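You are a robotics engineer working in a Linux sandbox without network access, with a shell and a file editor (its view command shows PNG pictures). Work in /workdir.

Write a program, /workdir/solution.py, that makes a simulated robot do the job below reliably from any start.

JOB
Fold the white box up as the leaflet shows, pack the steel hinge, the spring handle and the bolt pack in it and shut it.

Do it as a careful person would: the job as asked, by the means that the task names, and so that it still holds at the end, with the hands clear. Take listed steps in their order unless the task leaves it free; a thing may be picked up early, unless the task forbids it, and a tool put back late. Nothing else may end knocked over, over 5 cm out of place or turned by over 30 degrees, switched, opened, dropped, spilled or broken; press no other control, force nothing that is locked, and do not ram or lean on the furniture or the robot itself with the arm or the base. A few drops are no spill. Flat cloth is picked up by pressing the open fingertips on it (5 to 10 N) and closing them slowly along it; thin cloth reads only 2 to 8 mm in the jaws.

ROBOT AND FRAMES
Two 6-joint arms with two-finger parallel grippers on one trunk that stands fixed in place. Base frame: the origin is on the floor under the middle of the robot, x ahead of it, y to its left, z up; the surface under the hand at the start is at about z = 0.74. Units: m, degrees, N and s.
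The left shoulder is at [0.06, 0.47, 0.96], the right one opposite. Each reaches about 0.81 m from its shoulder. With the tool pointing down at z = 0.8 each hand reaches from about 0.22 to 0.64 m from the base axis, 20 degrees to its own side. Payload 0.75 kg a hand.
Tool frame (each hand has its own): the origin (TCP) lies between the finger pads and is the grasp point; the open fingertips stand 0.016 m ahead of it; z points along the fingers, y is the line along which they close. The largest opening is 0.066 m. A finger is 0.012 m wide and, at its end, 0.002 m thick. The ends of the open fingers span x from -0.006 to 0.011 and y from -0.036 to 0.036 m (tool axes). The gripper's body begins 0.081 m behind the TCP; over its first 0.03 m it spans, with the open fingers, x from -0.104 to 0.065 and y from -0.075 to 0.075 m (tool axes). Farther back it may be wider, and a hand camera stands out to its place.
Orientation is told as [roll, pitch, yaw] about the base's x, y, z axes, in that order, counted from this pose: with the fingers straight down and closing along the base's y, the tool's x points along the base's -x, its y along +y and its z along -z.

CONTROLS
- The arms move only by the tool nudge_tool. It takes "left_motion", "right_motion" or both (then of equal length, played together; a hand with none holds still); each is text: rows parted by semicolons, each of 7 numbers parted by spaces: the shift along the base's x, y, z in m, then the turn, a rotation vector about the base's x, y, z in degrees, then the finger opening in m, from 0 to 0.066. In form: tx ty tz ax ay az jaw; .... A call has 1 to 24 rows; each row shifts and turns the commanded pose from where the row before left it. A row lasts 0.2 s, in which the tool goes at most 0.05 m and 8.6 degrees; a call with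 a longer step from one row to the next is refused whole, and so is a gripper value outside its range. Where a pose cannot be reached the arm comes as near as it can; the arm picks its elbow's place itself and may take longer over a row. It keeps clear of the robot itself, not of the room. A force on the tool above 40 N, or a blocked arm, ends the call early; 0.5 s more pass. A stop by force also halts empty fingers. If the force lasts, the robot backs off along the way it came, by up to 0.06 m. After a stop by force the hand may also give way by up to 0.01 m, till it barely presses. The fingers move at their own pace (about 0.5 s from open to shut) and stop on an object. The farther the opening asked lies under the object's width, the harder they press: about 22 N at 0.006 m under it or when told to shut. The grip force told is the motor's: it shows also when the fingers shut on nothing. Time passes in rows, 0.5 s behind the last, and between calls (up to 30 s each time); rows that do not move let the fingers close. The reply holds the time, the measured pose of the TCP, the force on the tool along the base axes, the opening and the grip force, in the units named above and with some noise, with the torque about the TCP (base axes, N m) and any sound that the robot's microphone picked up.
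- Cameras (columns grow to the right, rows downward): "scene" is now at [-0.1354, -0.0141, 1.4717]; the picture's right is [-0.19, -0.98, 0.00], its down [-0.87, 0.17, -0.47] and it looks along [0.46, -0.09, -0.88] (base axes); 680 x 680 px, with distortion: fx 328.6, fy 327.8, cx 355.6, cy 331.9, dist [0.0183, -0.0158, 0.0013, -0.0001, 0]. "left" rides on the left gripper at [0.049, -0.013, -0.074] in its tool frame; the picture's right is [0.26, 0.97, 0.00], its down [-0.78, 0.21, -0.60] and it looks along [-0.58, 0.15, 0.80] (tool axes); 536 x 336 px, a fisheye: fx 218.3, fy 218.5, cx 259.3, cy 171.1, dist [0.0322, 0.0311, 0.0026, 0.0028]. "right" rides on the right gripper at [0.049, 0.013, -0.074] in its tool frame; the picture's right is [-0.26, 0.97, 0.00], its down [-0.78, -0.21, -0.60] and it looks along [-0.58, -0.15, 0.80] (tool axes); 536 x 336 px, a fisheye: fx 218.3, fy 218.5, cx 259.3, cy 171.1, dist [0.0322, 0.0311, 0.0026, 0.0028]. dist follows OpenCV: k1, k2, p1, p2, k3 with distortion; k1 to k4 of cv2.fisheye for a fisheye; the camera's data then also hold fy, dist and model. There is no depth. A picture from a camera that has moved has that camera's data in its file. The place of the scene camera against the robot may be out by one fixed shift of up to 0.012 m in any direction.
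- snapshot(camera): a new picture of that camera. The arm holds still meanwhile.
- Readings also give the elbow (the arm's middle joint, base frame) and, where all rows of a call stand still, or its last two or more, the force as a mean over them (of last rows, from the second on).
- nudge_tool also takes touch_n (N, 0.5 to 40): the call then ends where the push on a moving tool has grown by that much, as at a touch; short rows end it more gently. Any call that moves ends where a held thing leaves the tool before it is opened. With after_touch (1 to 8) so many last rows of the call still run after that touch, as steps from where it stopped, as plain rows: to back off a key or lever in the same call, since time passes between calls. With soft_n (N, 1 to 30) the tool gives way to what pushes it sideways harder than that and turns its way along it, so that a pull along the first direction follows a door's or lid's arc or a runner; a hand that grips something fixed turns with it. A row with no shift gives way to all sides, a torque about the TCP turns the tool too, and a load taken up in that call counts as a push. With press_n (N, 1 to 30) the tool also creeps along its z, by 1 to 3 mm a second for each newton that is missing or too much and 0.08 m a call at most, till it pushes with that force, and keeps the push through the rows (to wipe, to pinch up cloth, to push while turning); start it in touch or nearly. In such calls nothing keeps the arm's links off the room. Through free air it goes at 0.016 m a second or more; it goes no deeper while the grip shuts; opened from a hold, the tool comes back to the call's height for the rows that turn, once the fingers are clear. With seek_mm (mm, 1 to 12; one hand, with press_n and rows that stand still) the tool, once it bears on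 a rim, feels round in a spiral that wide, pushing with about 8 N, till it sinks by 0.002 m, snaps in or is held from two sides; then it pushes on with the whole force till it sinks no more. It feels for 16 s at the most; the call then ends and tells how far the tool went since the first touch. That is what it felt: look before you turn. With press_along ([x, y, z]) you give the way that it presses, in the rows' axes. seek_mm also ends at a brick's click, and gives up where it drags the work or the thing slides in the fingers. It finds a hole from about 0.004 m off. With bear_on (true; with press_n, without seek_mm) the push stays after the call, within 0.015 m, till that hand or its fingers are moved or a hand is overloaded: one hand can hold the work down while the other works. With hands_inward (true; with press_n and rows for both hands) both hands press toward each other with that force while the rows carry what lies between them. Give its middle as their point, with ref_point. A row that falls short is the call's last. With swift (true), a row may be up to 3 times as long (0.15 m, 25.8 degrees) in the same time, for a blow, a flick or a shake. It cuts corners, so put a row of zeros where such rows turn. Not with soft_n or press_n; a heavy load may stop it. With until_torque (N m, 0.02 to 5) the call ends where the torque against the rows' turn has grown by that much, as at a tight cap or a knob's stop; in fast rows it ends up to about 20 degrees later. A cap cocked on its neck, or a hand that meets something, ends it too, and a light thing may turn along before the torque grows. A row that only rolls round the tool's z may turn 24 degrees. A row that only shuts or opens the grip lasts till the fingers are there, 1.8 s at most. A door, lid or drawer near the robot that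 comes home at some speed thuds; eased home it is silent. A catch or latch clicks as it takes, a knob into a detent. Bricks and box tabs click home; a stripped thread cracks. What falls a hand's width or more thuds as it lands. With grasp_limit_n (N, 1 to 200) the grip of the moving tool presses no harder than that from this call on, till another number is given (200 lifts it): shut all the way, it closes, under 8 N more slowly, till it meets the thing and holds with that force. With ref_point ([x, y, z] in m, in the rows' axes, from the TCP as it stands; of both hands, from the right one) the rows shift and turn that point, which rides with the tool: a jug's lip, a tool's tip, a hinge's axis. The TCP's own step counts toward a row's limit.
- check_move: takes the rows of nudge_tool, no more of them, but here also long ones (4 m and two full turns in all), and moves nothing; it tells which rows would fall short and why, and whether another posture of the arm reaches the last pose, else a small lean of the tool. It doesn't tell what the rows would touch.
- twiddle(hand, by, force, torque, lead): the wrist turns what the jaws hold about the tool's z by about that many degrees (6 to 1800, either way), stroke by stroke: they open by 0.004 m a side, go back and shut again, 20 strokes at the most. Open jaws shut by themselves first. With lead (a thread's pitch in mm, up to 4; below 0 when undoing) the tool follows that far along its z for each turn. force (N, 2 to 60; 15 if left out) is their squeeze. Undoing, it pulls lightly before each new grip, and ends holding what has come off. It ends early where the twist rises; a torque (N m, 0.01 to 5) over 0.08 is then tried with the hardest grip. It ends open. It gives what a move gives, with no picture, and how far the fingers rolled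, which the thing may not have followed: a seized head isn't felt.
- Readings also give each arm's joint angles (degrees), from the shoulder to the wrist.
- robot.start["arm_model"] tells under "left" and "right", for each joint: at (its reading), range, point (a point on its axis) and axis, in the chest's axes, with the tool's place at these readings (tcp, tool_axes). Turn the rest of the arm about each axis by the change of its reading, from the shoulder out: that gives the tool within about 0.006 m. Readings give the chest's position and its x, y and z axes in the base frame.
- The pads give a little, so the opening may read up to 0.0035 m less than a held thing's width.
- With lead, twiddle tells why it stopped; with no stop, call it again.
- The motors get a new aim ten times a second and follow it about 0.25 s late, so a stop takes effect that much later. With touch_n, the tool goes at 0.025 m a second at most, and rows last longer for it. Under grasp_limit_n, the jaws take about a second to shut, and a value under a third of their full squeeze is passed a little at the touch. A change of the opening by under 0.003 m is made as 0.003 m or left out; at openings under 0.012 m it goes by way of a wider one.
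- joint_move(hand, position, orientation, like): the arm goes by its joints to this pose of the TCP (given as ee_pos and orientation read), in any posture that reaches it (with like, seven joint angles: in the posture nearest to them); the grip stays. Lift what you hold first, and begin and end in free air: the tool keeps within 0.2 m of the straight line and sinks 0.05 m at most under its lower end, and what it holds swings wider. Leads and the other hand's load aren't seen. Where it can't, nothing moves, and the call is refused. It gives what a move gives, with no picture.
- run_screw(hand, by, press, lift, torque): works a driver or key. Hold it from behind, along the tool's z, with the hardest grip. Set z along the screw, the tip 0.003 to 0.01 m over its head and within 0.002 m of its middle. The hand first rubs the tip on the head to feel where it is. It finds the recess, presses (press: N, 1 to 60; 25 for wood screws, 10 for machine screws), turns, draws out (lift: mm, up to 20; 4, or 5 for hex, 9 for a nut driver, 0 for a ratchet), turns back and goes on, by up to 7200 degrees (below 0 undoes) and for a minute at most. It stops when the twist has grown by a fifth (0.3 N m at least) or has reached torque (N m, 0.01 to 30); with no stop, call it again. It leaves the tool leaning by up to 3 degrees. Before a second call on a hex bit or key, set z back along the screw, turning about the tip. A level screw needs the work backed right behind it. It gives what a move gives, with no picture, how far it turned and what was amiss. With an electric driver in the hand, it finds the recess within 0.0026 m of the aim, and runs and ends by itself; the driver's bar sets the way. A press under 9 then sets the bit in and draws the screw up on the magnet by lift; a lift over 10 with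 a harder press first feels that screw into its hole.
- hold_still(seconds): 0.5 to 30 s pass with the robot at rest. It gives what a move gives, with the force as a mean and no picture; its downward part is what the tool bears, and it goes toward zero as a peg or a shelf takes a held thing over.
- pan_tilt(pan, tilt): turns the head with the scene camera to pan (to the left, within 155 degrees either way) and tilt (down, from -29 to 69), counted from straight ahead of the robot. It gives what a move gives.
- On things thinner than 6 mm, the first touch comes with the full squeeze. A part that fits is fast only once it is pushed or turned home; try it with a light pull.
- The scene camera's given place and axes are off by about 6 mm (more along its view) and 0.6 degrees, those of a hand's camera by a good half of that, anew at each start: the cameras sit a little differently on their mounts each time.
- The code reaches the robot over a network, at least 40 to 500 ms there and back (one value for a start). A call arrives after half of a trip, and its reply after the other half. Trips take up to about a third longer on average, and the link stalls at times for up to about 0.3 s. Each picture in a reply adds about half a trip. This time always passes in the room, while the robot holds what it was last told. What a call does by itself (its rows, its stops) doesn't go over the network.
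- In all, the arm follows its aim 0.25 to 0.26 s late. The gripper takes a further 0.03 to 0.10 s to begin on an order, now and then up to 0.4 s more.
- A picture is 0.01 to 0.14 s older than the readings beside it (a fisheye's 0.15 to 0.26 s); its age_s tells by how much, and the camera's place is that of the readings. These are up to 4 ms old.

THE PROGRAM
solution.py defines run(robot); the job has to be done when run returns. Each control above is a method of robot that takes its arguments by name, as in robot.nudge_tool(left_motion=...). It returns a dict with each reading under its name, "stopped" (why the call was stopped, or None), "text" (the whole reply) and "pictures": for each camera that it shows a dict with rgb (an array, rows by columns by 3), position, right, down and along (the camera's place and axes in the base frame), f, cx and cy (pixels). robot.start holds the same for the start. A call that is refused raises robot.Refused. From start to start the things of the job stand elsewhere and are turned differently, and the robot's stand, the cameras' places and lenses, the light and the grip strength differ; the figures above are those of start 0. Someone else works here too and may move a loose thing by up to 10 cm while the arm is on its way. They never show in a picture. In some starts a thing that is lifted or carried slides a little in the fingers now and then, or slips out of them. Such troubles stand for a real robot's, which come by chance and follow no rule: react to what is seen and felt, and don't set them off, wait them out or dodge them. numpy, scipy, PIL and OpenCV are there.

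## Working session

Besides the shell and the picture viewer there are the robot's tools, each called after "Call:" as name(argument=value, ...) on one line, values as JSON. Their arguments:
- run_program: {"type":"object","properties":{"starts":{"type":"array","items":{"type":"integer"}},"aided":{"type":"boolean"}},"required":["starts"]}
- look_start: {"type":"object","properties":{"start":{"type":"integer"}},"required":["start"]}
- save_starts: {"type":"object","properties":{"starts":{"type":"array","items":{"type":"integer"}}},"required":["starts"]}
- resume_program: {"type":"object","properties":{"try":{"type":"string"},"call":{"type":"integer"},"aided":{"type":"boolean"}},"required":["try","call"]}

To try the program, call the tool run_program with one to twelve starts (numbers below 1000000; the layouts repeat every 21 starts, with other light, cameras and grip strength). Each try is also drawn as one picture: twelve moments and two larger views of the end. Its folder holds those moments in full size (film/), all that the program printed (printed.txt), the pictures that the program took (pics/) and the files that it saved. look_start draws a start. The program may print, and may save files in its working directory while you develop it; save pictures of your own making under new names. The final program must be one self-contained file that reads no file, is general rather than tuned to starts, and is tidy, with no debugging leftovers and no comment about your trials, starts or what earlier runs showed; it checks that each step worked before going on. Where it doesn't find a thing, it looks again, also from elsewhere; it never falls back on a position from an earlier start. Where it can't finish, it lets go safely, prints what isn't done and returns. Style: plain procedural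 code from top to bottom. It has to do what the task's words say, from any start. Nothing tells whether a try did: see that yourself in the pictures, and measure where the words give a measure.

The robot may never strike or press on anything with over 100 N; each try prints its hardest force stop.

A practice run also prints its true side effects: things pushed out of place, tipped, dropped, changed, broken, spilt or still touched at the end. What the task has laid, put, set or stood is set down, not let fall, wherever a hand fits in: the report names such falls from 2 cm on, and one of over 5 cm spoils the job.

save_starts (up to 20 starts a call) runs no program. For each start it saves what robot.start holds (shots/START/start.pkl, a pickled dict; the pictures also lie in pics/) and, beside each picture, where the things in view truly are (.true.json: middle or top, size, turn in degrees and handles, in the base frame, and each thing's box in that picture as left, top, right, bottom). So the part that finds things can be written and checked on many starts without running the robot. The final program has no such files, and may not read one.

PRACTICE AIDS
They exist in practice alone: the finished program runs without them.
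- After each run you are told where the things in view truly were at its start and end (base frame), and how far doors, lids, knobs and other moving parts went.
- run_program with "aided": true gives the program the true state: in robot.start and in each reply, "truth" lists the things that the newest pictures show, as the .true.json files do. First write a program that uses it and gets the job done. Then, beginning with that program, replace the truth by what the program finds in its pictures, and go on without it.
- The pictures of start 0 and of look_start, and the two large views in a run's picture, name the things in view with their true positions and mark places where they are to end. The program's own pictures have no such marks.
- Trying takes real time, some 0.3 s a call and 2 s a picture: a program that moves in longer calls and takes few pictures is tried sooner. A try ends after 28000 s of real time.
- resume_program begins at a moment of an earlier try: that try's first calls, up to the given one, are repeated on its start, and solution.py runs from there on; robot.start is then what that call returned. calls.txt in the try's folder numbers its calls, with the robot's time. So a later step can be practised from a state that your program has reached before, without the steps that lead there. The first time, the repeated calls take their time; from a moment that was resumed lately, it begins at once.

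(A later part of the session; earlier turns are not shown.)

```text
truly, parts that move: white box inner wall turns from 90 (shut) to 0 (open) degrees: -0 at the start, -0 to 110.2 on the way, 95 at the end; white box wall top turns from 90 (shut) to 0 (open) degrees: -0 at the start, -0 to 102.8 on the way, 84.2 at the end; white box left back ear turns from 90 (shut) to 0 (open) degrees: 0 at the start, -6.1 to 150.8 on the way, 90.1 at the end; white box front wall turns from 90 (shut) to 0 (open) degrees: -0 at the start, -0 to 90.5 on the way, 89.5 at the end; white box right front ear turns from 90 (shut) to 0 (open) degrees: -0 at the start, -12.7 to 140 on the way, 89.6 at the end; white box back wall turns from 90 (shut) to 0 (open) degrees: -0 at the start, -1.1 to 90.5 on the way, 90.2 at the end; white box left side turns from 90 (shut) to 0 (open) degrees: -0 at the start, -0 to 137.6 on the way, 89.3 at the end; white box left lid wing turns from 90 (shut) to 0 (open) degrees: 0 at the start, 0 to 112 on the way, 87.2 at the end
end 436 s298 n264 a77 RS89 LS89 RF90 LF90 RB90 LB90 FW90 WT84 IW95 BW90 LID91 LW87 RW88 FL94 click, click

start 646: the program ran to its end; ended at 981 s after 467 calls; force stops 0; side effects: none; picture: runs/081_start646/film.png
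truly, at the start (base frame, m): white box middle [0.364, -0.175, 0.741], turned 151.0 degrees; steel hinge middle [0.519, 0.118, 0.749], turned -107.0 degrees; white box inside top [0.363, -0.177, 0.743], turned 151.0 degrees; spring handle middle [0.594, 0.061, 0.752], turned -119.0 degrees; bolt pack middle [0.602, -0.201, 0.75], turned -149.0 degrees; white box back wall middle [0.312, -0.27, 0.741], turned to -0.0 degrees (shut 90.0, open 0.0); white box left side middle [0.463, -0.23, 0.741], turned to -0.0 degrees (shut 90.0, open 0.0); white box left back ear middle [0.411, -0.324, 0.741], turned to 0.0 degrees (shut 90.0, open 0.0); white box right side middle [0.264, -0.121, 0.741], turned to -0.0 degrees (shut 90.0, open 0.0); white box right front ear middle [0.316, -0.027, 0.741], turned to -0.0 degrees (shut 90.0, open 0.0); white box right back ear middle [0.213, -0.216, 0.741], turned to 0.0 degrees (shut 90.0, open 0.0); white box front wall middle [0.415, -0.08, 0.741], turned to -0.0 degrees (shut 90.0, open 0.0); white box lid middle [0.262, -0.361, 0.741], turned to 0.0 degrees (shut 90.0, open 0.0); white box inner wall middle [0.444, -0.028, 0.741], turned to -0.0 degrees (shut 90.0, open 0.0); white box wall top middle [0.43, -0.054, 0.741], turned to -0.0 degrees (shut 90.0, open 0.0); white box left front ear middle [0.514, -0.135, 0.741], turned to -0.0 degrees (shut 90.0, open 0.0)
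truly, at the end (base frame, m): white box middle [0.403, 0.022, 0.741], turned 166.0 degrees; steel hinge middle [0.443, 0.039, 0.752], turned -104.0 degrees; white box inside top [0.402, 0.02, 0.743], turned 166.0 degrees; spring handle middle [0.385, -0.01, 0.755], turned -14.0 degrees; bolt pack middle [0.38, 0.049, 0.753], turned -103.0 degrees; white box right front ear middle [0.366, 0.112, 0.768], turned to 89.6 degrees (shut 90.0, open 0.0); white box wall top middle [0.422, 0.098, 0.795], turned to 83.8 degrees (shut 90.0, open 0.0); white box front wall middle [0.423, 0.101, 0.768], turned to 89.5 degrees (shut 90.0, open 0.0); white box inner wall middle [0.421, 0.094, 0.769], turned to 95.3 degrees (shut 90.0, open 0.0); white box lid flap middle [0.42, 0.091, 0.772], turned to 90.5 degrees (shut 90.0, open 0.0); white box right lid wing middle [0.322, 0.041, 0.774], turned to 87.9 degrees (shut 90.0, open 0.0); white box right side middle [0.319, 0.043, 0.768], turned to 89.3 degrees (shut 90.0, open 0.0); white box lid middle [0.402, 0.017, 0.794], turned to 89.8 degrees (shut 90.0, open 0.0); leaflet middle [0.641, -0.374, 0.873], turned -134.0 degrees; white box right back ear middle [0.328, -0.04, 0.768], turned to 90.0 degrees (shut 90.0, open 0.0); white box back wall middle [0.383, -0.057, 0.768], turned to 90.5 degrees (shut 90.0, open 0.0)
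truly, parts that move: white box back wall turns from 90 (shut) to 0 (open) degrees: -0 at the start, -2 to 90.5 on the way, 90.5 at the end; white box left side turns from 90 (shut) to 0 (open) degrees: -0 at the start, -0 to 138.6 on the way, 89.2 at the end; white box left back ear turns from 90 (shut) to 0 (open) degrees: 0 at the start, -8.1 to 149.2 on the way, 90 at the end; white box right side turns from 90 (shut) to 0 (open) degrees: -0 at the start, -2.7 to 138.7 on the way, 89.3 at the end; white box right front ear turns from 90 (shut) to 0 (open) degrees: -0 at the start, -8.4 to 137 on the way, 89.6 at the end; white box right back ear turns from 90 (shut) to 0 (open) degrees: 0 at the start, -8.3 to 151.5 on the way, 90 at the end; white box front wall turns from 90 (shut) to 0 (open) degrees: -0 at the start, -0 to 90.5 on the way, 89.5 at the end; white box lid turns from 90 (shut) to 0 (open) degrees: 0 at the start, -0.6 to 89.8 on the way, 89.8 at the end
198 look s -1,-1,1 RF~84 LF~100(BAD) | s276 n262 a76 RS82 LS82 RF81 LF86
   !! 347 ['stopped in row 5 (left hand): the held thing left the tool; the commanded pose is now the measured one']
end 467 s301 n269 a76 RS89 LS89 RF90 LF90 RB90 LB90 FW90 WT84 IW95 BW90 LID90 LW88 RW88 FL90 click, click

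start 668: the program ran to its end; ended at 1047 s after 470 calls; force stops 0; side effects: none; picture: runs/081_start668/film.png
truly, at the start (base frame, m): white box middle [0.395, -0.26, 0.741], turned 108.0 degrees; steel hinge middle [0.455, 0.042, 0.749], turned -127.0 degrees; white box inside top [0.393, -0.26, 0.743], turned 108.0 degrees; spring handle middle [0.555, 0.004, 0.752], turned -116.0 degrees; bolt pack middle [0.621, -0.114, 0.75], turned -130.0 degrees; white box left side middle [0.43, -0.367, 0.741], turned to -0.0 degrees (shut 90.0, open 0.0); white box left back ear middle [0.328, -0.401, 0.741], turned to 0.0 degrees (shut 90.0, open 0.0); leaflet middle [0.597, -0.469, 0.873], turned -141.0 degrees; white box back wall middle [0.292, -0.294, 0.741], turned to -0.0 degrees (shut 90.0, open 0.0); white box left front ear middle [0.532, -0.334, 0.741], turned to -0.0 degrees (shut 90.0, open 0.0); white box left lid wing middle [0.223, -0.424, 0.741], turned to 0.0 degrees (shut 90.0, open 0.0); white box front wall middle [0.498, -0.226, 0.741], turned to -0.0 degrees (shut 90.0, open 0.0); white box right side middle [0.36, -0.152, 0.741], turned to -0.0 degrees (shut 90.0, open 0.0); white box wall top middle [0.526, -0.217, 0.741], turned to -0.0 degrees (shut 90.0, open 0.0); white box lid middle [0.194, -0.326, 0.741], turned to 0.0 degrees (shut 90.0, open 0.0); white box right front ear middle [0.462, -0.119, 0.741], turned to -0.0 degrees (shut 90.0, open 0.0)
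truly, at the end (base frame, m): white box middle [0.412, 0.025, 0.741], turned 168.0 degrees; steel hinge middle [0.449, 0.04, 0.752], turned -103.0 degrees; spring handle middle [0.4, -0.008, 0.755], turned 169.0 degrees; white box wall top middle [0.429, 0.102, 0.795], turned to 84.0 degrees (shut 90.0, open 0.0); white box front wall middle [0.429, 0.105, 0.768], turned to 89.5 degrees (shut 90.0, open 0.0); white box inner wall middle [0.428, 0.098, 0.769], turned to 95.2 degrees (shut 90.0, open 0.0); white box right lid wing middle [0.331, 0.04, 0.774], turned to 88.1 degrees (shut 90.0, open 0.0); white box right side middle [0.328, 0.043, 0.768], turned to 90.0 degrees (shut 90.0, open 0.0); leaflet middle [0.597, -0.469, 0.873], turned -141.0 degrees; white box lid middle [0.411, 0.019, 0.795], turned to 90.6 degrees (shut 90.0, open 0.0); white box back wall middle [0.395, -0.055, 0.768], turned to 89.1 degrees (shut 90.0, open 0.0); white box left side middle [0.497, 0.007, 0.768], turned to 89.9 degrees (shut 90.0, open 0.0); white box left back ear middle [0.452, -0.064, 0.768], turned to 89.6 degrees (shut 90.0, open 0.0)
truly, parts that move: white box left side turns from 90 (shut) to 0 (open) degrees: -0 at the start, -0 to 138.1 on the way, 89.9 at the end; white box left back ear turns from 90 (shut) to 0 (open) degrees: 0 at the start, -7.1 to 150.1 on the way, 89.6 at the end; white box back wall turns from 90 (shut) to 0 (open) degrees: -0 at the start, -0.5 to 90.5 on the way, 89.1 at the end; white box left front ear turns from 90 (shut) to 0 (open) degrees: -0 at the start, -7.1 to 144.1 on the way, 89.6 at the end; white box left lid wing turns from 90 (shut) to 0 (open) degrees: 0 at the start, -0.2 to 111 on the way, 88.2 at the end; white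 box front wall turns from 90 (shut) to 0 (open) degrees: -0 at the start, -0 to 91.1 on the way, 89.5 at the end; white box right side turns from 90 (shut) to 0 (open) degrees: -0 at the start, -1.5 to 138.7 on the way, 90 at the end; white box wall top turns from 90 (shut) to 0 (open) degrees: -0 at the start, -0 to 103.7 on the way, 84 at the end
end 470 s309 n274 a78 RS90 LS90 RF90 LF90 RB90 LB90 FW90 WT84 IW95 BW89 LID91 LW88 RW88 FL94 click, click

start 691: the program ran to its end; ended at 1035 s after 506 calls; force stops 0; side effects: none; picture: runs/081_start691/film.png
truly, at the start (base frame, m): white box middle [0.409, -0.227, 0.741], turned 124.0 degrees; steel hinge middle [0.4, 0.058, 0.749], turned -146.0 degrees; white box inside top [0.407, -0.228, 0.743], turned 124.0 degrees; spring handle middle [0.502, -0.016, 0.752], turned -120.0 degrees; bolt pack middle [0.586, -0.038, 0.75], turned -92.0 degrees; white box left back ear middle [0.381, -0.381, 0.741], turned to 0.0 degrees (shut 90.0, open 0.0); white box left side middle [0.471, -0.322, 0.741], turned to -0.0 degrees (shut 90.0, open 0.0); leaflet middle [0.483, -0.544, 0.873], turned -144.0 degrees; white box back wall middle [0.318, -0.287, 0.741], turned to -0.0 degrees (shut 90.0, open 0.0); white box right front ear middle [0.436, -0.074, 0.741], turned to -0.0 degrees (shut 90.0, open 0.0); white box left lid wing middle [0.286, -0.431, 0.741], turned to 0.0 degrees (shut 90.0, open 0.0); white box right side middle [0.346, -0.133, 0.741], turned to -0.0 degrees (shut 90.0, open 0.0); white box lid middle [0.232, -0.344, 0.741], turned to 0.0 degrees (shut 90.0, open 0.0); white box left front ear middle [0.561, -0.262, 0.741], turned to -0.0 degrees (shut 90.0, open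 0.0); white box front wall middle [0.499, -0.168, 0.741], turned to -0.0 degrees (shut 90.0, open 0.0); white box right back ear middle [0.256, -0.193, 0.741], turned to 0.0 degrees (shut 90.0, open 0.0)
truly, at the end (base frame, m): steel hinge middle [0.46, 0.087, 0.752], turned -104.0 degrees; spring handle middle [0.413, 0.045, 0.755], turned -12.0 degrees; bolt pack middle [0.401, 0.102, 0.753], turned -102.0 degrees; white box right front ear middle [0.386, 0.168, 0.768], turned to 89.6 degrees (shut 90.0, open 0.0); white box wall top middle [0.442, 0.154, 0.795], turned to 82.0 degrees (shut 90.0, open 0.0); leaflet middle [0.483, -0.544, 0.873], turned -144.0 degrees; white box right lid wing middle [0.342, 0.097, 0.774], turned to 87.9 degrees (shut 90.0, open 0.0); white box front wall middle [0.443, 0.157, 0.768], turned to 89.5 degrees (shut 90.0, open 0.0); white box right side middle [0.339, 0.099, 0.768], turned to 89.2 degrees (shut 90.0, open 0.0); white box inner wall middle [0.441, 0.15, 0.769], turned to 97.1 degrees (shut 90.0, open 0.0); white box lid middle [0.422, 0.073, 0.795], turned to 89.9 degrees (shut 90.0, open 0.0); white box back wall middle [0.403, -0.001, 0.768], turned to 90.0 degrees (shut 90.0, open 0.0); white box left side middle [0.506, 0.057, 0.768], turned to 90.7 degrees (shut 90.0, open 0.0)
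truly, parts that move: white box left back ear turns from 90 (shut) to 0 (open) degrees: 0 at the start, -7.4 to 151.1 on the way, 89.8 at the end; white box left side turns from 90 (shut) to 0 (open) degrees: -0 at the start, -0 to 138.2 on the way, 90.7 at the end; white box back wall turns from 90 (shut) to 0 (open) degrees: -0 at the start, -0.7 to 90.5 on the way, 90 at the end; white box right front ear turns from 90 (shut) to 0 (open) degrees: -0 at the start, -8.4 to 135.9 on the way, 89.6 at the end; white box left lid wing turns from 90 (shut) to 0 (open) degrees: 0 at the start, 0 to 111.4 on the way, 89.7 at the end; white box right side turns from 90 (shut) to 0 (open) degrees: -0 at the start, -1.4 to 138.7 on the way, 89.2 at the end; white box lid turns from 90 (shut) to 0 (open) degrees: 0 at the start, -0.6 to 89.9 on the way, 89.9 at the end; white box left front ear turns from 90 (shut) to 0 (open) degrees: -0 at the start, -7.4 to 145.8 on the way, 89.6 at the end
It did not yet work to tuck_wings.
end 506 s354 n244 a76 RS89 LS91 RF90 LF90 RB89 LB90 FW90 WT82 IW97 BW90 LID90 LW90 RW88 FL94 click, click

start 713: the program ran to its end; ended at 1142 s after 484 calls; force stops 1, the hardest at 40 N; side effects: none; picture: runs/081_start713/film.png
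truly, at the start (base frame, m): white box middle [0.342, -0.239, 0.741], turned 101.0 degrees; steel hinge middle [0.485, 0.053, 0.749], turned -150.0 degrees; white box inside top [0.341, -0.239, 0.743], turned 101.0 degrees; spring handle middle [0.516, -0.016, 0.752], turned -124.0 degrees; bolt pack middle [0.573, -0.068, 0.75], turned -119.0 degrees; white box right front ear middle [0.426, -0.107, 0.741], turned to -0.0 degrees (shut 90.0, open 0.0); white box right side middle [0.32, -0.128, 0.741], turned to -0.0 degrees (shut 90.0, open 0.0); white box left side middle [0.364, -0.35, 0.741], turned to -0.0 degrees (shut 90.0, open 0.0); leaflet middle [0.518, -0.528, 0.873], turned -145.0 degrees; white box left front ear middle [0.47, -0.328, 0.741], turned to -0.0 degrees (shut 90.0, open 0.0); white box front wall middle [0.449, -0.217, 0.741], turned to -0.0 degrees (shut 90.0, open 0.0); white box left back ear middle [0.259, -0.37, 0.741], turned to 0.0 degrees (shut 90.0, open 0.0); white box right back ear middle [0.215, -0.149, 0.741], turned to 0.0 degrees (shut 90.0, open 0.0); white box wall top middle [0.478, -0.212, 0.741], turned to -0.0 degrees (shut 90.0, open 0.0); white box back wall middle [0.236, -0.26, 0.741], turned to -0.0 degrees (shut 90.0, open 0.0); white box inner wall middle [0.507, -0.206, 0.741], turned to -0.0 degrees (shut 90.0, open 0.0)
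truly, at the end (base frame, m): white box middle [0.392, 0.022, 0.741], turned 166.0 degrees; steel hinge middle [0.431, 0.039, 0.752], turned 76.0 degrees; bolt pack middle [0.368, 0.05, 0.753], turned -103.0 degrees; white box wall top middle [0.411, 0.098, 0.795], turned to 83.0 degrees (shut 90.0, open 0.0); leaflet middle [0.518, -0.528, 0.873], turned -145.0 degrees; white box front wall middle [0.412, 0.101, 0.768], turned to 89.5 degrees (shut 90.0, open 0.0); white box inner wall middle [0.41, 0.094, 0.769], turned to 96.1 degrees (shut 90.0, open 0.0); white box right lid wing middle [0.312, 0.04, 0.774], turned to 87.9 degrees (shut 90.0, open 0.0); white box right side middle [0.308, 0.042, 0.768], turned to 89.2 degrees (shut 90.0, open 0.0); white box lid middle [0.391, 0.017, 0.794], turned to 89.9 degrees (shut 90.0, open 0.0); white box left side middle [0.477, 0.001, 0.768], turned to 89.2 degrees (shut 90.0, open 0.0); white box back wall middle [0.373, -0.057, 0.768], turned to 90.3 degrees (shut 90.0, open 0.0)
truly, parts that move: white box right front ear turns from 90 (shut) to 0 (open) degrees: -0 at the start, -14.3 to 137.2 on the way, 89.6 at the end; white box right side turns from 90 (shut) to 0 (open) degrees: -0 at the start, -3.1 to 141.5 on the way, 89.2 at the end; white box left side turns from 90 (shut) to 0 (open) degrees: -0 at the start, -0 to 137.5 on the way, 89.2 at the end; white box left front ear turns from 90 (shut) to 0 (open) degrees: -0 at the start, -6 to 144.9 on the way, 89.6 at the end; white box front wall turns from 90 (shut) to 0 (open) degrees: -0 at the start, -0 to 90.6 on the way, 89.5 at the end; white box left back ear turns from 90 (shut) to 0 (open) degrees: 0 at the start, -5.9 to 150.5 on the way, 89.3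 at the end; white box right back ear turns from 90 (shut) to 0 (open) degrees: 0 at the start, -14.2 to 152.8 on the way, 90.1 at the end; white box wall top turns from 90 (shut) to 0 (open) degrees: -0 at the start, -0 to 102 on the way, 83 at the end
   !! 96 ['stopped in row 5 (right hand): the force on the tool passed its limit at 40 N ']
Trouble while trying to tow: stopped in row 5 (right hand): the force on the tool passed its limit at 40 N 
end 484 s293 n262 a76 RS89 LS89 RF90 LF90 RB90 LB89 FW90 WT83 IW96 BW90 LID90 LW87 RW88 FL95 click, click

start 727: the program ran to its end; ended at 946 s after 454 calls; force stops 0; side effects: none; picture: runs/081_start727/film.png
truly, at the start (base frame, m): white box middle [0.306, -0.181, 0.741], turned 146.0 degrees; steel hinge middle [0.471, 0.1, 0.749], turned -127.0 degrees; white box inside top [0.306, -0.183, 0.743], turned 146.0 degrees; spring handle middle [0.54, -0.042, 0.752], turned -137.0 degrees; bolt pack middle [0.58, -0.179, 0.75], turned -117.0 degrees; leaflet middle [0.605, -0.413, 0.873], turned -136.0 degrees; white box right front ear middle [0.272, -0.029, 0.741], turned to -0.0 degrees (shut 90.0, open 0.0); white box inner wall middle [0.4, -0.042, 0.741], turned to -0.0 degrees (shut 90.0, open 0.0); white box wall top middle [0.383, -0.067, 0.741], turned to -0.0 degrees (shut 90.0, open 0.0); white box front wall middle [0.367, -0.091, 0.741], turned to -0.0 degrees (shut 90.0, open 0.0); white box left back ear middle [0.34, -0.334, 0.741], turned to 0.0 degrees (shut 90.0, open 0.0); white box left side middle [0.4, -0.244, 0.741], turned to -0.0 degrees (shut 90.0, open 0.0); white box right side middle [0.212, -0.118, 0.741], turned to -0.0 degrees (shut 90.0, open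 0.0); white box left lid wing middle [0.272, -0.417, 0.741], turned to 0.0 degrees (shut 90.0, open 0.0); white box left front ear middle [0.46, -0.155, 0.741], turned to -0.0 degrees (shut 90.0, open 0.0); white box back wall middle [0.246, -0.271, 0.741], turned to -0.0 degrees (shut 90.0, open 0.0)
truly, at the end (base frame, m): white box middle [0.407, 0.024, 0.741], turned 165.0 degrees; steel hinge middle [0.446, 0.039, 0.752], turned 75.0 degrees; bolt pack middle [0.383, 0.051, 0.753], turned -104.0 degrees; white box wall top middle [0.427, 0.1, 0.795], turned to 83.6 degrees (shut 90.0, open 0.0); white box front wall middle [0.428, 0.103, 0.768], turned to 89.5 degrees (shut 90.0, open 0.0); white box inner wall middle [0.426, 0.096, 0.769], turned to 95.6 degrees (shut 90.0, open 0.0); white box right side middle [0.323, 0.046, 0.768], turned to 89.4 degrees (shut 90.0, open 0.0); white box right lid wing middle [0.327, 0.043, 0.772], turned to 88.0 degrees (shut 90.0, open 0.0); leaflet middle [0.605, -0.413, 0.873], turned -136.0 degrees; white box lid middle [0.406, 0.019, 0.793], turned to 91.8 degrees (shut 90.0, open 0.0); white box back wall middle [0.386, -0.055, 0.768], turned to 89.4 degrees (shut 90.0, open 0.0); white box left side middle [0.491, 0.001, 0.768], turned to 89.9 degrees (shut 90.0, open 0.0)
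truly, parts that move: white box right front ear turns from 90 (shut) to 0 (open) degrees: -0 at the start, -12.9 to 136.2 on the way, 89.6 at the end; white box inner wall turns from 90 (shut) to 0 (open) degrees: -0 at the start, -0 to 110.6 on the way, 95.6 at the end; white box wall top turns from 90 (shut) to 0 (open) degrees: -0 at the start, -0 to 102.7 on the way, 83.6 at the end; white box front wall turns from 90 (shut) to 0 (open) degrees: -0 at the start, -0.1 to 90.8 on the way, 89.5 at the end; white box left back ear turns from 90 (shut) to 0 (open) degrees: 0 at the start, -6.7 to 151.6 on the way, 89.6 at the end; white box left side turns from 90 (shut) to 0 (open) degrees: -0 at the start, -0 to 137.9 on the way, 89.9 at the end; white box right side turns from 90 (shut) to 0 (open) degrees: -0 at the start, -8.8 to 140.9 on the way, 89.4 at the end; white box left lid wing turns from 90 (shut) to 0 (open) degrees: 0 at the start, 0 to 111.8 on the way, 88.1 at the end
   !! 381 ['stopped in row 6 (right hand): the held thing left the tool; the commanded pose is now the measured one']
end 454 s305 n271 a75 RS89 LS90 RF90 LF90 RB90 LB90 FW90 WT84 IW96 BW89 LID92 LW88 RW88 FL93 click, click

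start 753: the program ran to its end; ended at 929 s after 440 calls; force stops 0; side effects: none; picture: runs/081_start753/film.png
truly, at the start (base frame, m): white box middle [0.362, -0.149, 0.741], turned 135.0 degrees; steel hinge middle [0.443, 0.084, 0.749], turned -148.0 degrees; white box inside top [0.361, -0.15, 0.743], turned 135.0 degrees; spring handle middle [0.587, 0.113, 0.752], turned -171.0 degrees; bolt pack middle [0.646, -0.122, 0.75], turned -166.0 degrees; white box right front ear middle [0.357, 0.007, 0.741], turned to -0.0 degrees (shut 90.0, open 0.0); white box back wall middle [0.286, -0.226, 0.741], turned to -0.0 degrees (shut 90.0, open 0.0); white box right side middle [0.282, -0.07, 0.741], turned to -0.0 degrees (shut 90.0, open 0.0); white box right back ear middle [0.206, -0.147, 0.741], turned to 0.0 degrees (shut 90.0, open 0.0); white box left side middle [0.443, -0.229, 0.741], turned to -0.0 degrees (shut 90.0, open 0.0); white box left back ear middle [0.367, -0.305, 0.741], turned to 0.0 degrees (shut 90.0, open 0.0); white box front wall middle [0.438, -0.072, 0.741], turned to -0.0 degrees (shut 90.0, open 0.0); white box inner wall middle [0.48, -0.03, 0.741], turned to -0.0 degrees (shut 90.0, open 0.0); white box wall top middle [0.459, -0.051, 0.741], turned to -0.0 degrees (shut 90.0, open 0.0); white box lid middle [0.214, -0.3, 0.741], turned to 0.0 degrees (shut 90.0, open 0.0); white box right lid wing middle [0.139, -0.23, 0.741], turned to 0.0 degrees (shut 90.0, open 0.0)
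truly, at the end (base frame, m): steel hinge middle [0.374, 0.049, 0.752], turned -103.0 degrees; bolt pack middle [0.434, 0.037, 0.753], turned -103.0 degrees; white box right front ear middle [0.367, 0.116, 0.768], turned to 89.6 degrees (shut 90.0, open 0.0); white box wall top middle [0.423, 0.104, 0.795], turned to 83.9 degrees (shut 90.0, open 0.0); white box front wall middle [0.424, 0.107, 0.768], turned to 89.5 degrees (shut 90.0, open 0.0); white box inner wall middle [0.422, 0.1, 0.769], turned to 95.2 degrees (shut 90.0, open 0.0); white box right lid wing middle [0.325, 0.043, 0.774], turned to 88.0 degrees (shut 90.0, open 0.0); white box right side middle [0.321, 0.045, 0.768], turned to 89.4 degrees (shut 90.0, open 0.0); leaflet middle [0.604, -0.464, 0.873], turned -134.0 degrees; white box lid middle [0.405, 0.022, 0.794], turned to 89.8 degrees (shut 90.0, open 0.0); white box left side middle [0.491, 0.008, 0.768], turned to 89.2 degrees (shut 90.0, open 0.0); white box back wall middle [0.389, -0.053, 0.768], turned to 90.4 degrees (shut 90.0, open 0.0)
truly, parts that move: white box right front ear turns from 90 (shut) to 0 (open) degrees: -0 at the start, -11.3 to 135.4 on the way, 89.6 at the end; white box back wall turns from 90 (shut) to 0 (open) degrees: -0 at the start, -0.6 to 90.5 on the way, 90.4 at the end; white box right side turns from 90 (shut) to 0 (open) degrees: -0 at the start, -2.7 to 140.1 on the way, 89.4 at the end; white box right back ear turns from 90 (shut) to 0 (open) degrees: 0 at the start, -11.2 to 151.2 on the way, 89.9 at the end; white box left side turns from 90 (shut) to 0 (open) degrees: -0 at the start, -0 to 137.5 on the way, 89.2 at the end; white box left back ear turns from 90 (shut) to 0 (open) degrees: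 0 at the start, -5.9 to 150.2 on the way, 89.9 at the end; white box front wall turns from 90 (shut) to 0 (open) degrees: -0 at the start, -0 to 90.6 on the way, 89.5 at the end; white box inner wall turns from 90 (shut) to 0 (open) degrees: -0 at the start, -0 to 110.1 on the way, 95.2 at the end
end 440 s306 n268 a78 RS89 LS89 RF90 LF90 RB90 LB90 FW90 WT84 IW95 BW90 LID90 LW87 RW88 FL95 click, click
```

```bash
cd /workdir/dev; cat > trb.sh <<'EOF'
#!/bin/bash
# trb.sh RUN from lines [width] : trace keeping the back ears
awk -v pat="${2:-.}" '$0~pat{p=1} p' /workdir/runs/$1/trace.txt | head -${3:-60} | sed -E 's/ +/ /g; s/RS(89|90) //; s/LS(89|90) //; s/RF90 //; s/LF90 //; s/FW90 WT[0-9]+ IW[0-9]+ //' | cut -c1-${4:-170}
EOF
chmod +x trb.sh; ./trb.sh 081_start531 '== fold_back_ears' 22 110; ./trb.sh 081_start531 '== raise_back_wall' 34 160; ./trb.sh 081_start531 '== tuck_wings' 24 170
```

```text
## == fold_back_ears 207
## 208 look s -1,0,1 RB~0 LB~0 | s282 n258 a77 RS82 LS82 RF82 LF86
209 s282 n258 a77 RS82 LS82 RF82 LF86 | l 112,-43,95 e -3,-3,4 F 1,5,1 j0 L-20
211 s282 n258 a77 RS82 LS82 RF82 LF86 | l 113,-41,8 e -2,-1,2 F 2,3,3 j0 L-20
212 s282 n260 a77 RS82 LS82 RF82 LF86 | l 112,-42,1 e -3,-2,-5 F 5,7,10 j0 L-20
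213 s282 n260 a77 RS82 LS82 RF82 LF86 | r -115,91,84 e -1,-0,-1 F -5,0,1 j50 L-0
214 s281 n260 a77 RS82 LS82 RF82 LF86 | r -116,88,28 e -2,0,-2 F -0,0,3 j50 L-0
215 s281 n260 a77 RS86 LS82 RF82 LF86 | r -116,88,27 e -2,-0,-3 F 1,0,4 j2 L-0
217 s281 n262 a77 RS86 LS82 RF82 LF86 RB151 | r -49,67,29 e -3,-6,-2 F -9,1,3 j2 L-0
219 s281 n261 a77 RS86 LS82 RF82 LF86 RB85 | r -84,50,29 e -2,-2,-2 F 7,-4,-1 j2 L-0
220 s281 n261 a77 RS82 LS82 RF82 LF86 RB85 | r -84,50,30 e -2,-2,-2 F 6,-1,-4 j25 L-0
221 s281 n261 a77 RS82 LS82 RF82 LF86 RB85 | r -84,55,89 e -3,-0,-2 F 1,1,-3 j25 L-0
222 s281 n261 a77 RS82 LS82 RF82 LF86 RB85 | r -117,-90,82 e -3,1,-3 F -6,4,-0 j50 L-0
223 s281 n261 a77 RS82 LS82 RF82 LF86 RB85 | r -117,-88,26 e -3,0,-4 F 1,-1,2 j50 L0
224 s281 n261 a77 RS82 LS87 RF82 LF86 RB85 | r -118,-88,23 e -4,0,-7 F 1,-2,2 j2 L-0
226 s282 n261 a76 TILT1 RS82 LS85 RF82 LF86 RB85 LB149 | r -49,-71,26 e -3,2,-4 F -12,6,2 j2 L-1
228 s281 n260 a76 RS82 LS86 RF82 LF86 RB85 LB84 | r -84,-52,26 e -2,0,-5 F 8,-5,-2 j2 L-0
229 s281 n260 a76 RS82 LS82 RF82 LF86 RB85 LB84 | r -85,-51,26 e -3,1,-6 F 8,-5,-3 j25 L-0
230 s281 n260 a76 RS82 LS82 RF82 LF86 RB85 LB84 | r -84,-53,86 e -3,2,-6 F 2,-0,-3 j25 L-0
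231 s282 n260 a76 RS82 LS82 RF82 LF86 RB85 LB84 | l 114,-42,88 e -2,-3,-8 F -0,-1,-3 j0 L-20
233 s282 n260 a76 RS82 LS82 RF82 LF86 RB85 LB84 | l 269,135,226 e 1,0,6 F -1,-5,-0 j66 L-4 | r -417,-17,244 e 
## 234 look s -1,-0,0 RB~88 LB~84 | s282 n260 a76 RS82 LS82 RF82 LF86 RB85 LB84
## == raise_back_wall 286
## 287 look s 1,-0,1 BW~0 LID~0 | s295 n268 a73 RB85 LB84 FW90 WT82 IW97
288 s295 n268 a73 RB85 LB84 | l 77,-10,81 e -1,-0,1 F 4,4,1 j40 L-0
290 s295 n268 a73 RB85 LB84 | l 76,-11,14 e -2,-1,2 F -1,-1,2 j40 L-0
291 s295 n268 a73 RB85 LB84 | l 76,-11,13 e -1,-1,1 F -0,-0,6 j8 L-0
292 s295 n268 a73 RB85 LB84 | r -378,-40,88 e -2,0,-1 F 0,-1,2 j0 L44
293 s295 n268 a73 RB85 LB84 | r -362,-43,18 e -2,-3,-2 F -0,2,3 j0 L44
294 s297 n269 a73 TILT11 RB85 LB84 | l 79,-12,13 e -1,-2,1 F -3,-6,-3 j8 L-11
295 s300 n269 a73 TILT11 RB85 LB84 | r -307,-42,19 e -2,-2,-1 F -2,1,2 j0 L44
296 s298 n272 a73 TILT2 RB85 LB84 LID14 FL3 | l 78,-15,13 e -0,-4,3 F 3,4,3 j8 L-0 | r -284,-42,95 e -1,-2,1 F -1,-0,-4 j0 L44
297 s298 n272 a74 RB85 LB84 LID15 | r -66,-41,198 e -2,-1,-4 F -5,2,1 j0 L44
298 s298 n272 a74 RB85 LB84 LID28 | r -14,-41,183 e -2,-1,-5 F -6,3,1 j0 L44
300 s298 n273 a74 RB90 LB89 BW43 LID28 | r -302,-38,201 e -2,2,1 F 3,-3,-1 j0 L35
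301 s298 n273 a74 RB90 LB89 BW43 LID28 | r -423,-31,242 e -1,2,2 F 3,-2,1 j66 L9
## 302 look s -0,-0,-0 BW~44 LID~10 | s298 n273 a74 RB90 LB89 BW43 LID28
## == crease_wings 302
## 303 look s -0,-0,-0 BW~40 LID~16 RW~0 LW~0 | s298 n273 a74 RB90 LB89 BW43 LID28
304 s298 n274 a73 RB90 LB89 BW43 LID28 | r -245,-109,214 e -2,0,-1 F -2,4,0 j60 L26
305 s298 n274 a73 RB90 LB89 BW43 LID12 | r -186,-110,126 e -1,-1,-2 F -3,3,2 j60 L26
306 s297 n273 a73 RB90 LB89 BW43 LID20 | r -182,-110,127 e 2,0,-1 F -1,2,1 j2 L26
307 s296 n275 a74 RB90 LB89 BW43 LID12 LW110 FL-21 | r -147,-77,151 e -5,-6,-3 F 5,-6,-2 j2 L26
309 s294 n273 a73 RB90 LB89 BW43 LID23 LW60 FL-9 | r -161,-94,140 e 2,2,2 F 7,-5,1 j2 L26
310 s294 n273 a73 RB90 LB89 BW43 LID11 LW60 FL-9 | r -166,-95,138 e -2,1,-1 F 5,-4,-1 j25 L26
311 s294 n273 a73 RB90 LB89 BW43 LID11 LW60 FL-9 | r -226,-94,225 e -3,2,-1 F 0,-1,-2 j25 L25
312 s294 n273 a73 RB90 LB89 BW43 LID11 LW60 FL-9 | r -246,108,219 e -2,-1,3 F 5,-3,0 j60 L27
313 s294 n273 a73 RB90 LB89 BW43 LID11 LW60 FL-9 | r -186,108,127 e -1,-1,-1 F -3,1,1 j60 L26
314 s293 n274 a73 RB90 LB89 BW43 LID18 LW60 FL-11 | r -182,108,129 e 3,-2,1 F -1,0,2 j2 L27
315 s296 n272 a72 RB90 LB89 BW43 LID10 LW60 RW109 FL-28 | r -144,78,150 e -1,7,-3 F -5,4,1 j2 L25
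317 s295 n274 a73 RB90 LB89 BW43 LID18 LW60 RW59 FL-13 | r -161,95,141 e 2,-1,3 F 7,-2,-2 j2 L27
318 s295 n274 a73 RB90 LB89 BW43 LID12 LW60 RW59 FL-13 | r -164,95,140 e -0,-1,1 F 5,-2,-2 j25 L26
319 s295 n274 a73 RB90 LB89 BW43 LID12 LW60 RW59 FL-13 | r -224,95,225 e -2,-1,-0 F 0,0,-3 j25 L26
320 s295 n274 a73 RB90 LB89 BW40 LID12 LW60 RW59 FL-13 | r -421,-23,242 e -0,2,2 F 3,-3,1 j66 L9
## 321 look s -0,-0,0 BW~40 LID~12 RW~60 LW~60 | s295 n274 a73 RB90 LB89 BW40 LID12 LW60 RW59 FL-13
## == crease_flap 321
## == tuck_wings 390
393 s295 n272 a73 RB90 LB89 BW20 LID11 LW60 RW59 FL71 | l -73,178,168 e -1,-2,2 F 6,4,-0 j66 L4 | r -298,-24,175 e -1,1,-2 F 1,-1,2 j0 L51
395 s313 n262 a73 RB90 LB89 BW17 LID12 LW60 RW59 FL71 | r -255,-26,80 e -1,-1,-0 F -4,2,2 j0 L51
396 s316 n260 a74 RB90 LB89 BW50 LID35 LW60 RW59 FL71 | r -113,-25,188 e -0,-0,1 F -5,2,4 j0 L52
397 s316 n260 a74 RB90 LB89 BW76 LID36 LW60 RW59 FL71 | r -34,-26,158 e -0,-1,-2 F -4,3,2 j0 L44
399 s316 n260 a74 RB90 LB89 BW54 LID25 LW60 RW59 FL71 | r -123,-24,167 e -1,1,-1 F 4,-3,-3 j0 L44
400 s316 n260 a74 RB90 LB89 BW51 LID24 LW60 RW59 FL71 | r -117,-88,149 e -3,1,-3 F -4,4,2 j66 L48
401 s316 n260 a74 RB90 LB89 BW71 LID30 LW60 RW59 FL71 | r -49,-78,145 e -2,-0,-4 F -5,5,2 j66 L48
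402 s316 n260 a74 RB90 LB89 BW71 LID30 LW60 RW59 FL71 | l -73,88,168 e -1,-2,2 F 6,5,-1 j66 L4
403 s316 n260 a74 RB90 LB89 BW71 LID30 LW60 RW59 FL71 | l -49,77,158 e -2,-2,-1 F -8,-7,0 j66 L4 | r -49,-79,144 e -2,-0,-4 F -5,4,1 j66 L47
404 s316 n260 a74 RB90 LB89 BW69 LID30 LW70 RW83 FL71 | l -53,55,160 e -6,5,1 F 7,9,-0 j66 L4 | r -56,-63,144 e -9,-14,-4 F 4,-8,-3 j66 L49
405 s316 n261 a75 RB90 LB89 BW66 LID31 LW84 RW117 FL71 | l -62,40,159 e -14,17,0 F 9,15,-0 j66 L4 | r -63,-57,144 e -16,-35,-4 F 2,-13,-4 j66 L50
406 s317 n262 a76 RB90 LB89 BW66 LID43 LW92 RW118 FL71 | l -41,37,149 e -16,15,-1 F -5,-0,2 j66 L-7 | r -40,-56,138 e -14,-34,-1 F -6,-4,3 j66 L50
407 s315 n263 a77 RB90 LB89 BW65 LID54 LW94 RW118 FL71 | l -27,36,140 e -15,13,-1 F -5,-1,1 j66 L-8 | r -27,-57,131 e -13,-35,1 F -6,-4,4 j66 L51
408 s316 n264 a78 RB90 LB113 BW68 LID57 LW95 RW119 FL71 | l -15,35,132 e -14,12,2 F -4,1,3 j66 L-8 | r -15,-57,124 e -12,-35,4 F -8,-2,7 j66 L52
409 s320 n264 a78 LS92 RB90 LB155 BW73 LID57 LW97 RW120 FL71 | l -2,31,122 e -14,7,7 F -5,-2,5 j66 L-9 | r -2,-58,119 e -9,-35,14 F -12,-2,15 j66 L53
410 s320 n262 a78 RS92 LS91 RB93 LB170 BW79 LID66 LW102 RW138 FL71 | l 16,35,100 e -4,1,3 F -5,-6,-1 j66 L-8 | r 14,-54,97 e -1,-22,9 F 2,-4,6 j66 L54
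411 s319 n261 a77 RS91 RB90 LB99 BW64 LID46 LW65 RW77 FL71 | l -18,124,173 e -2,-2,4 F -0,-1,-4 j66 L-8 | r -24,-123,151 e -2,1,-8 F 2,-2,-3 j66 L51
413 s315 n257 a74 RS91 RB90 LB98 BW29 LID30 LW65 RW77 FL71 | l 248,172,225 e -1,-2,5 F -2,-5,-0 j66 L-3 | r -420,-31,242 e -0,2,2 F 2,-2,1 j66 L9
## 414 look s 0,0,0 BW~24 LID~36 | s315 n257 a74 RS91 RB90 LB98 BW29 LID30 LW65 RW77 FL71
## It did not yet work to tuck_wings.
416 s315 n257 a74 RS91 RB90 LB98 BW29 LID30 LW65 RW77 FL71 | l 228,166,224 e -1,-1,4 F -0,0,2 j66 L-3
418 s315 n257 a74 RS91 RB90 LB98 BW29 LID30 LW65 RW77 FL71 | r -445,-28,239 e -1,1,-1 F -0,-1,2 j66 L8
## 419 look s 1,0,0 BW~28 LID~32 | s315 n257 a74 RS91 RB90 LB98 BW29 LID30 LW65 RW77 FL71
```

```bash
cd /workdir/dev; ./trb.sh 081_start531 '^## 419' 24 170; ./trb.sh 081_start691 '== tuck_wings' 44 170
```

```text
## 419 look s 1,0,0 BW~28 LID~32 | s315 n257 a74 RS91 RB90 LB98 BW29 LID30 LW65 RW77 FL71
421 s315 n257 a74 RS91 RB90 LB98 BW29 LID30 LW65 RW77 FL71 | l -74,179,169 e -2,-0,4 F 4,4,-1 j66 L4 | r -298,-25,175 e -1,-0,-2 F 0,1,2 j0 L51
423 s315 n257 a74 RS91 RB90 LB98 BW29 LID30 LW65 RW77 FL71 | r -255,-26,79 e -1,-1,-1 F -2,3,2 j0 L51
424 s315 n257 a74 RS91 RB90 LB98 BW54 LID39 LW65 RW77 FL71 | r -113,-26,184 e -1,-0,-3 F -4,2,1 j0 L51
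425 s322 n255 a75 RB90 LB98 BW65 LID56 LW65 RW75 FL71 | r -35,-29,162 e -0,-4,2 F -8,4,5 j0 L45
427 s322 n255 a75 RB90 LB98 BW49 LID39 LW65 RW68 FL71 | r -124,-25,166 e -2,0,-1 F 4,-3,-2 j0 L44
428 s321 n256 a75 RB90 LB98 BW46 LID38 LW65 RW68 FL71 | r -116,-89,149 e -2,-0,-4 F -3,3,1 j66 L48
429 s321 n256 a75 RB90 LB98 BW66 LID46 LW65 RW68 FL71 | r -49,-79,143 e -2,-1,-5 F -5,4,2 j66 L47
430 s321 n256 a75 RB90 LB98 BW66 LID46 LW65 RW68 FL71 | l -72,89,166 e -0,-1,1 F 6,5,-0 j66 L4
431 s321 n256 a75 RB90 LB98 BW66 LID46 LW65 RW68 FL71 | l -49,79,156 e -1,-1,-2 F -7,-6,-1 j66 L4 | r -49,-79,143 e -1,-1,-5 F -4,4,1 j66 L47
432 s321 n256 a75 RB90 LB98 BW64 LID47 LW71 RW83 FL71 | l -52,53,159 e -4,4,1 F 7,8,-1 j66 L4 | r -54,-64,142 e -7,-15,-6 F 5,-8,-1 j66 L48
433 s321 n257 a76 RB90 LB98 BW58 LID51 LW86 RW117 FL71 | l -62,39,158 e -15,16,-0 F 8,17,0 j66 L4 | r -62,-59,142 e -16,-37,-6 F 3,-13,-3 j66 L50
434 s321 n259 a77 RB90 LB98 BW64 LID56 LW100 RW119 FL71 | l -40,37,147 e -15,14,-2 F -6,-1,1 j66 L-7 | r -39,-56,137 e -13,-35,-2 F -5,-3,2 j66 L50
435 s321 n259 a78 RB90 LB118 BW68 LID58 LW100 RW119 FL71 | l -28,36,142 e -15,13,1 F -4,2,2 j66 L-8 | r -26,-56,131 e -12,-35,1 F -9,-2,4 j66 L50
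436 s324 n259 a78 LS92 RB90 LB151 BW73 LID57 LW101 RW119 FL71 | l -13,33,132 e -12,10,1 F -4,-1,0 j66 L-8 | r -14,-56,127 e -11,-35,7 F -10,-2,8 j66 L52
437 s323 n260 a78 RS92 LS91 RB93 LB168 BW76 LID63 LW102 RW132 FL71 | l 4,31,118 e -8,6,3 F -2,2,2 j66 L-8 | r -1,-55,114 e -8,-33,9 F -6,-2,9 j66 L53
438 s323 n260 a78 RS92 LS91 RB92 LB171 BW80 LID70 LW103 RW148 FL71 | l 17,33,100 e -4,-1,2 F -5,-6,-3 j66 L-8 | r 12,-54,96 e -3,-21,8 F -3,-1,8 j66 L53
439 s322 n259 a78 RS91 RB90 LB102 BW76 LID52 LW83 RW90 FL71 | l -17,123,173 e -2,-3,4 F -1,-1,-3 j66 L-8 | r -25,-125,150 e -3,-1,-9 F 2,-0,-4 j66 L51
441 s319 n257 a76 RS91 RB90 LB101 BW32 LID34 LW65 RW83 FL71 | l 227,165,226 e -2,-1,6 F -2,-4,-1 j66 L-3 | r -446,-27,242 e -3,1,2 F 2,-3,0 j66 L8
## 442 look s 1,-0,0 BW~24 LID~44 | s319 n257 a76 RS91 RB90 LB101 BW32 LID34 LW65 RW83 FL71
## It did not yet work to tuck_wings.
444 s319 n257 a76 RS91 RB90 LB101 BW32 LID34 LW65 RW83 FL71 | l 230,157,224 e 0,-2,4 F 0,1,3 j66 L-3
446 s319 n257 a76 RS91 RB90 LB101 BW32 LID34 LW65 RW83 FL71 | r -451,-11,240 e -2,1,0 F -0,0,2 j66 L8
## 447 look s 1,-1,0 BW~36 LID~28 | s319 n257 a76 RS91 RB90 LB101 BW32 LID34 LW65 RW83 FL71
## == tuck_wings 431
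## 432 look s 1,-0,1 BW~16 LID~16 | s292 n269 a73 RB90 LB90 BW20 LID11 LW60 RW59 FL70
434 s292 n269 a73 RB90 LB90 BW20 LID11 LW60 RW59 FL70 | l -72,181,167 e -1,1,2 F 7,4,-1 j66 L4 | r -297,-24,175 e -0,1,-2 F 0,-2,2 j0 L51
436 s308 n260 a74 RB90 LB90 BW17 LID12 LW60 RW59 FL70 | r -257,-27,80 e -2,-2,-1 F -4,3,4 j0 L51
437 s312 n258 a74 RB90 LB90 BW53 LID31 LW60 RW59 FL70 | r -112,-28,189 e 0,-3,2 F -4,3,4 j0 L52
438 s312 n258 a74 RB90 LB90 BW83 LID26 LW60 RW59 FL70 | r -34,-26,158 e -0,-1,-2 F -5,3,1 j0 L44
440 s312 n258 a74 RB90 LB90 BW60 LID18 LW60 RW59 FL70 | r -123,-25,167 e -1,0,-0 F 4,-4,-3 j0 L44
441 s313 n259 a75 RB90 LB90 BW56 LID16 LW60 RW59 FL70 | r -117,-88,149 e -2,1,-3 F -4,4,1 j66 L48
442 s313 n259 a75 RB90 LB90 BW78 LID20 LW60 RW59 FL70 | r -51,-78,143 e -4,-0,-5 F -4,5,1 j66 L48
443 s313 n259 a75 RB90 LB90 BW78 LID20 LW60 RW59 FL70 | l -72,91,168 e -0,1,2 F 8,6,-1 j66 L4
444 s313 n259 a75 RB90 LB90 BW78 LID21 LW60 RW59 FL70 | l -51,81,159 e -3,2,1 F -9,-8,1 j66 L4 | r -51,-78,143 e -3,0,-5 F -4,4,1 j66 L48
445 s313 n259 a75 RB90 LB90 BW77 LID21 LW74 RW78 FL70 | l -53,58,160 e -6,8,1 F 8,10,-1 j66 L4 | r -54,-60,144 e -6,-12,-4 F 5,-8,-3 j66 L48
446 s312 n260 a75 RB90 LB90 BW72 LID24 LW89 RW116 FL70 | l -63,43,159 e -15,20,1 F 10,17,1 j66 L4 | r -62,-55,143 e -15,-33,-4 F 1,-12,-3 j66 L49
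447 s313 n260 a77 RB90 LB90 BW76 LID31 LW96 RW117 FL70 | l -41,40,149 e -15,17,-1 F -7,-1,2 j66 L-7 | r -38,-54,141 e -12,-33,1 F -4,-3,3 j66 L50
448 s313 n260 a77 RB90 LB90 BW74 LID43 LW96 RW117 FL70 | l -27,39,140 e -14,16,-1 F -6,-1,1 j66 L-8 | r -25,-54,132 e -11,-33,1 F -6,-3,4 j66 L51
449 s313 n260 a77 RB90 LB90 BW71 LID56 LW99 RW117 FL70 | l -14,38,128 e -13,15,-3 F -5,0,-1 j66 L-8 | r -14,-53,120 e -10,-32,1 F -5,-3,3 j66 L51
450 s312 n261 a78 LS92 RB90 LB90 BW77 LID56 LW101 RW118 FL70 | l -1,36,117 e -13,12,2 F -5,-0,2 j66 L-9 | r -3,-53,114 e -10,-31,9 F -9,-2,10 j66 L53
451 s325 n257 a77 LS92 RB90 LB90 BW78 LID56 LW101 RW112 FL70 | l 8,36,109 e -12,3,11 F -6,-3,3 j66 L-9 | r 13,-56,111 e -2,-24,23 F -11,-1,19 j66 L54
452 s327 n255 a77 RB90 LB90 BW68 LID39 LW65 RW69 FL70 | l -16,125,174 e -0,-1,5 F -0,-1,-3 j66 L-8 | r -24,-123,152 e -2,1,-7 F 1,-1,-4 j66 L51
454 s324 n252 a73 RB90 LB90 BW34 LID26 LW65 RW69 FL70 | l 250,177,227 e -1,1,7 F -2,-6,-1 j66 L-3 | r -421,-17,243 e -1,3,3 F 3,-3,1 j66 L9
## 455 look s 0,-1,0 BW~32 LID~28 | s324 n252 a73 RB90 LB90 BW34 LID26 LW65 RW69 FL70
## It did not yet work to tuck_wings.
457 s324 n252 a73 RB90 LB90 BW34 LID26 LW65 RW69 FL70 | l 213,175,223 e -1,-2,3 F -0,0,3 j66 L-3
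459 s324 n252 a73 RB90 LB90 BW34 LID26 LW65 RW69 FL70 | r -457,-24,238 e -0,2,-2 F 0,-1,2 j66 L9
462 s324 n252 a73 RB90 LB90 BW34 LID26 LW65 RW69 FL70 | l -74,179,169 e -2,-0,4 F 5,4,-2 j66 L4 | r -297,-24,174 e -1,1,-3 F -1,0,2 j0 L51
464 s324 n252 a73 RB90 LB90 BW34 LID26 LW65 RW69 FL70 | r -256,-26,81 e -1,-1,-0 F -2,2,3 j0 L51
465 s324 n252 a73 RB90 LB90 BW58 LID34 LW65 RW69 FL70 | r -114,-25,184 e -2,-0,-2 F -6,3,0 j0 L51
466 s324 n252 a73 RB90 LB90 BW74 LID48 LW65 RW69 FL70 | r -36,-25,157 e -2,-0,-3 F -6,3,1 j0 L44
468 s324 n252 a73 RB90 LB90 BW55 LID35 LW65 RW69 FL70 | r -123,-24,164 e -0,1,-3 F 5,-4,-1 j0 L44
469 s324 n253 a74 RB90 LB90 BW53 LID34 LW65 RW68 FL70 | r -116,-89,149 e -1,-0,-3 F -4,5,2 j66 L48
470 s324 n253 a74 RB90 LB90 BW73 LID40 LW65 RW68 FL70 | r -49,-79,142 e -2,-1,-6 F -7,5,2 j66 L48
471 s324 n253 a74 RB90 LB90 BW73 LID40 LW65 RW68 FL70 | l -73,89,168 e -1,-1,3 F 6,6,-1 j66 L4
472 s324 n253 a74 RB90 LB90 BW73 LID40 LW65 RW68 FL70 | l -50,79,159 e -3,-1,1 F -7,-7,-1 j66 L4 | r -49,-79,142 e -2,-1,-6 F -5,4,1 j66 L48
473 s325 n252 a74 RB90 LB90 BW70 LID43 LW74 RW81 FL70 | l -55,55,160 e -7,5,2 F 6,9,0 j66 L4 | r -53,-61,141 e -6,-13,-6 F 6,-8,-2 j66 L48
474 s324 n256 a76 RB90 LB90 BW65 LID46 LW96 RW116 FL70 | l -65,40,159 e -17,17,-0 F 7,17,-0 j66 L4 | r -62,-57,143 e -15,-35,-5 F 4,-12,-5 j66 L49
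475 s324 n257 a76 RB90 LB90 BW74 LID46 LW102 RW117 FL70 | l -41,37,147 e -16,14,-2 F -6,-1,-0 j66 L-7 | r -38,-56,138 e -12,-34,-1 F -6,-2,3 j66 L50
476 s324 n257 a76 RB90 LB90 BW76 LID52 LW102 RW117 FL70 | l -27,37,139 e -15,14,-2 F -6,-1,-2 j66 L-8 | r -26,-55,130 e -12,-33,-0 F -6,-3,4 j66 L50
477 s325 n258 a77 LS91 RB90 LB101 BW78 LID56 LW103 RW118 FL70 | l -15,35,129 e -14,12,-1 F -4,0,-1 j66 L-8 | r -15,-55,121 e -12,-34,2 F -7,-2,6 j66 L51
478 s333 n258 a76 LS92 RB90 LB114 BW80 LID57 LW103 RW118 FL70 | l -0,30,119 e -12,5,4 F -4,1,3 j66 L-8 | r -3,-59,116 e -10,-36,11 F -10,-2,10 j66 L53
479 s346 n251 a75 LS92 RB89 LB116 BW82 LID58 LW103 RW110 FL70 | l 10,34,109 e -10,0,11 F -4,-3,1 j66 L-9 | r 14,-58,111 e -2,-26,22 F -9,-1,17 j66 L55
480 s345 n250 a75 LS91 RB89 LB90 BW84 LID63 LW90 RW87 FL70 | l -16,124,172 e -0,-2,4 F -2,-2,-3 j66 L-8 | r -24,-124,151 e -2,0,-9 F 2,-1,-5 j66 L51
482 s345 n250 a75 LS91 RB89 LB90 BW84 LID63 LW90 RW87 FL70 | l 211,176,227 e -2,-1,7 F -2,-5,0 j66 L-3 | r -459,-23,242 e -3,3,2 F 2,-2,2 j66 L9
## 483 look s -1,0,-1 BW~80 LID~68 | s345 n250 a75 LS91 RB89 LB90 BW84 LID63 LW90 RW87 FL70
## == tuck_flap 483
```

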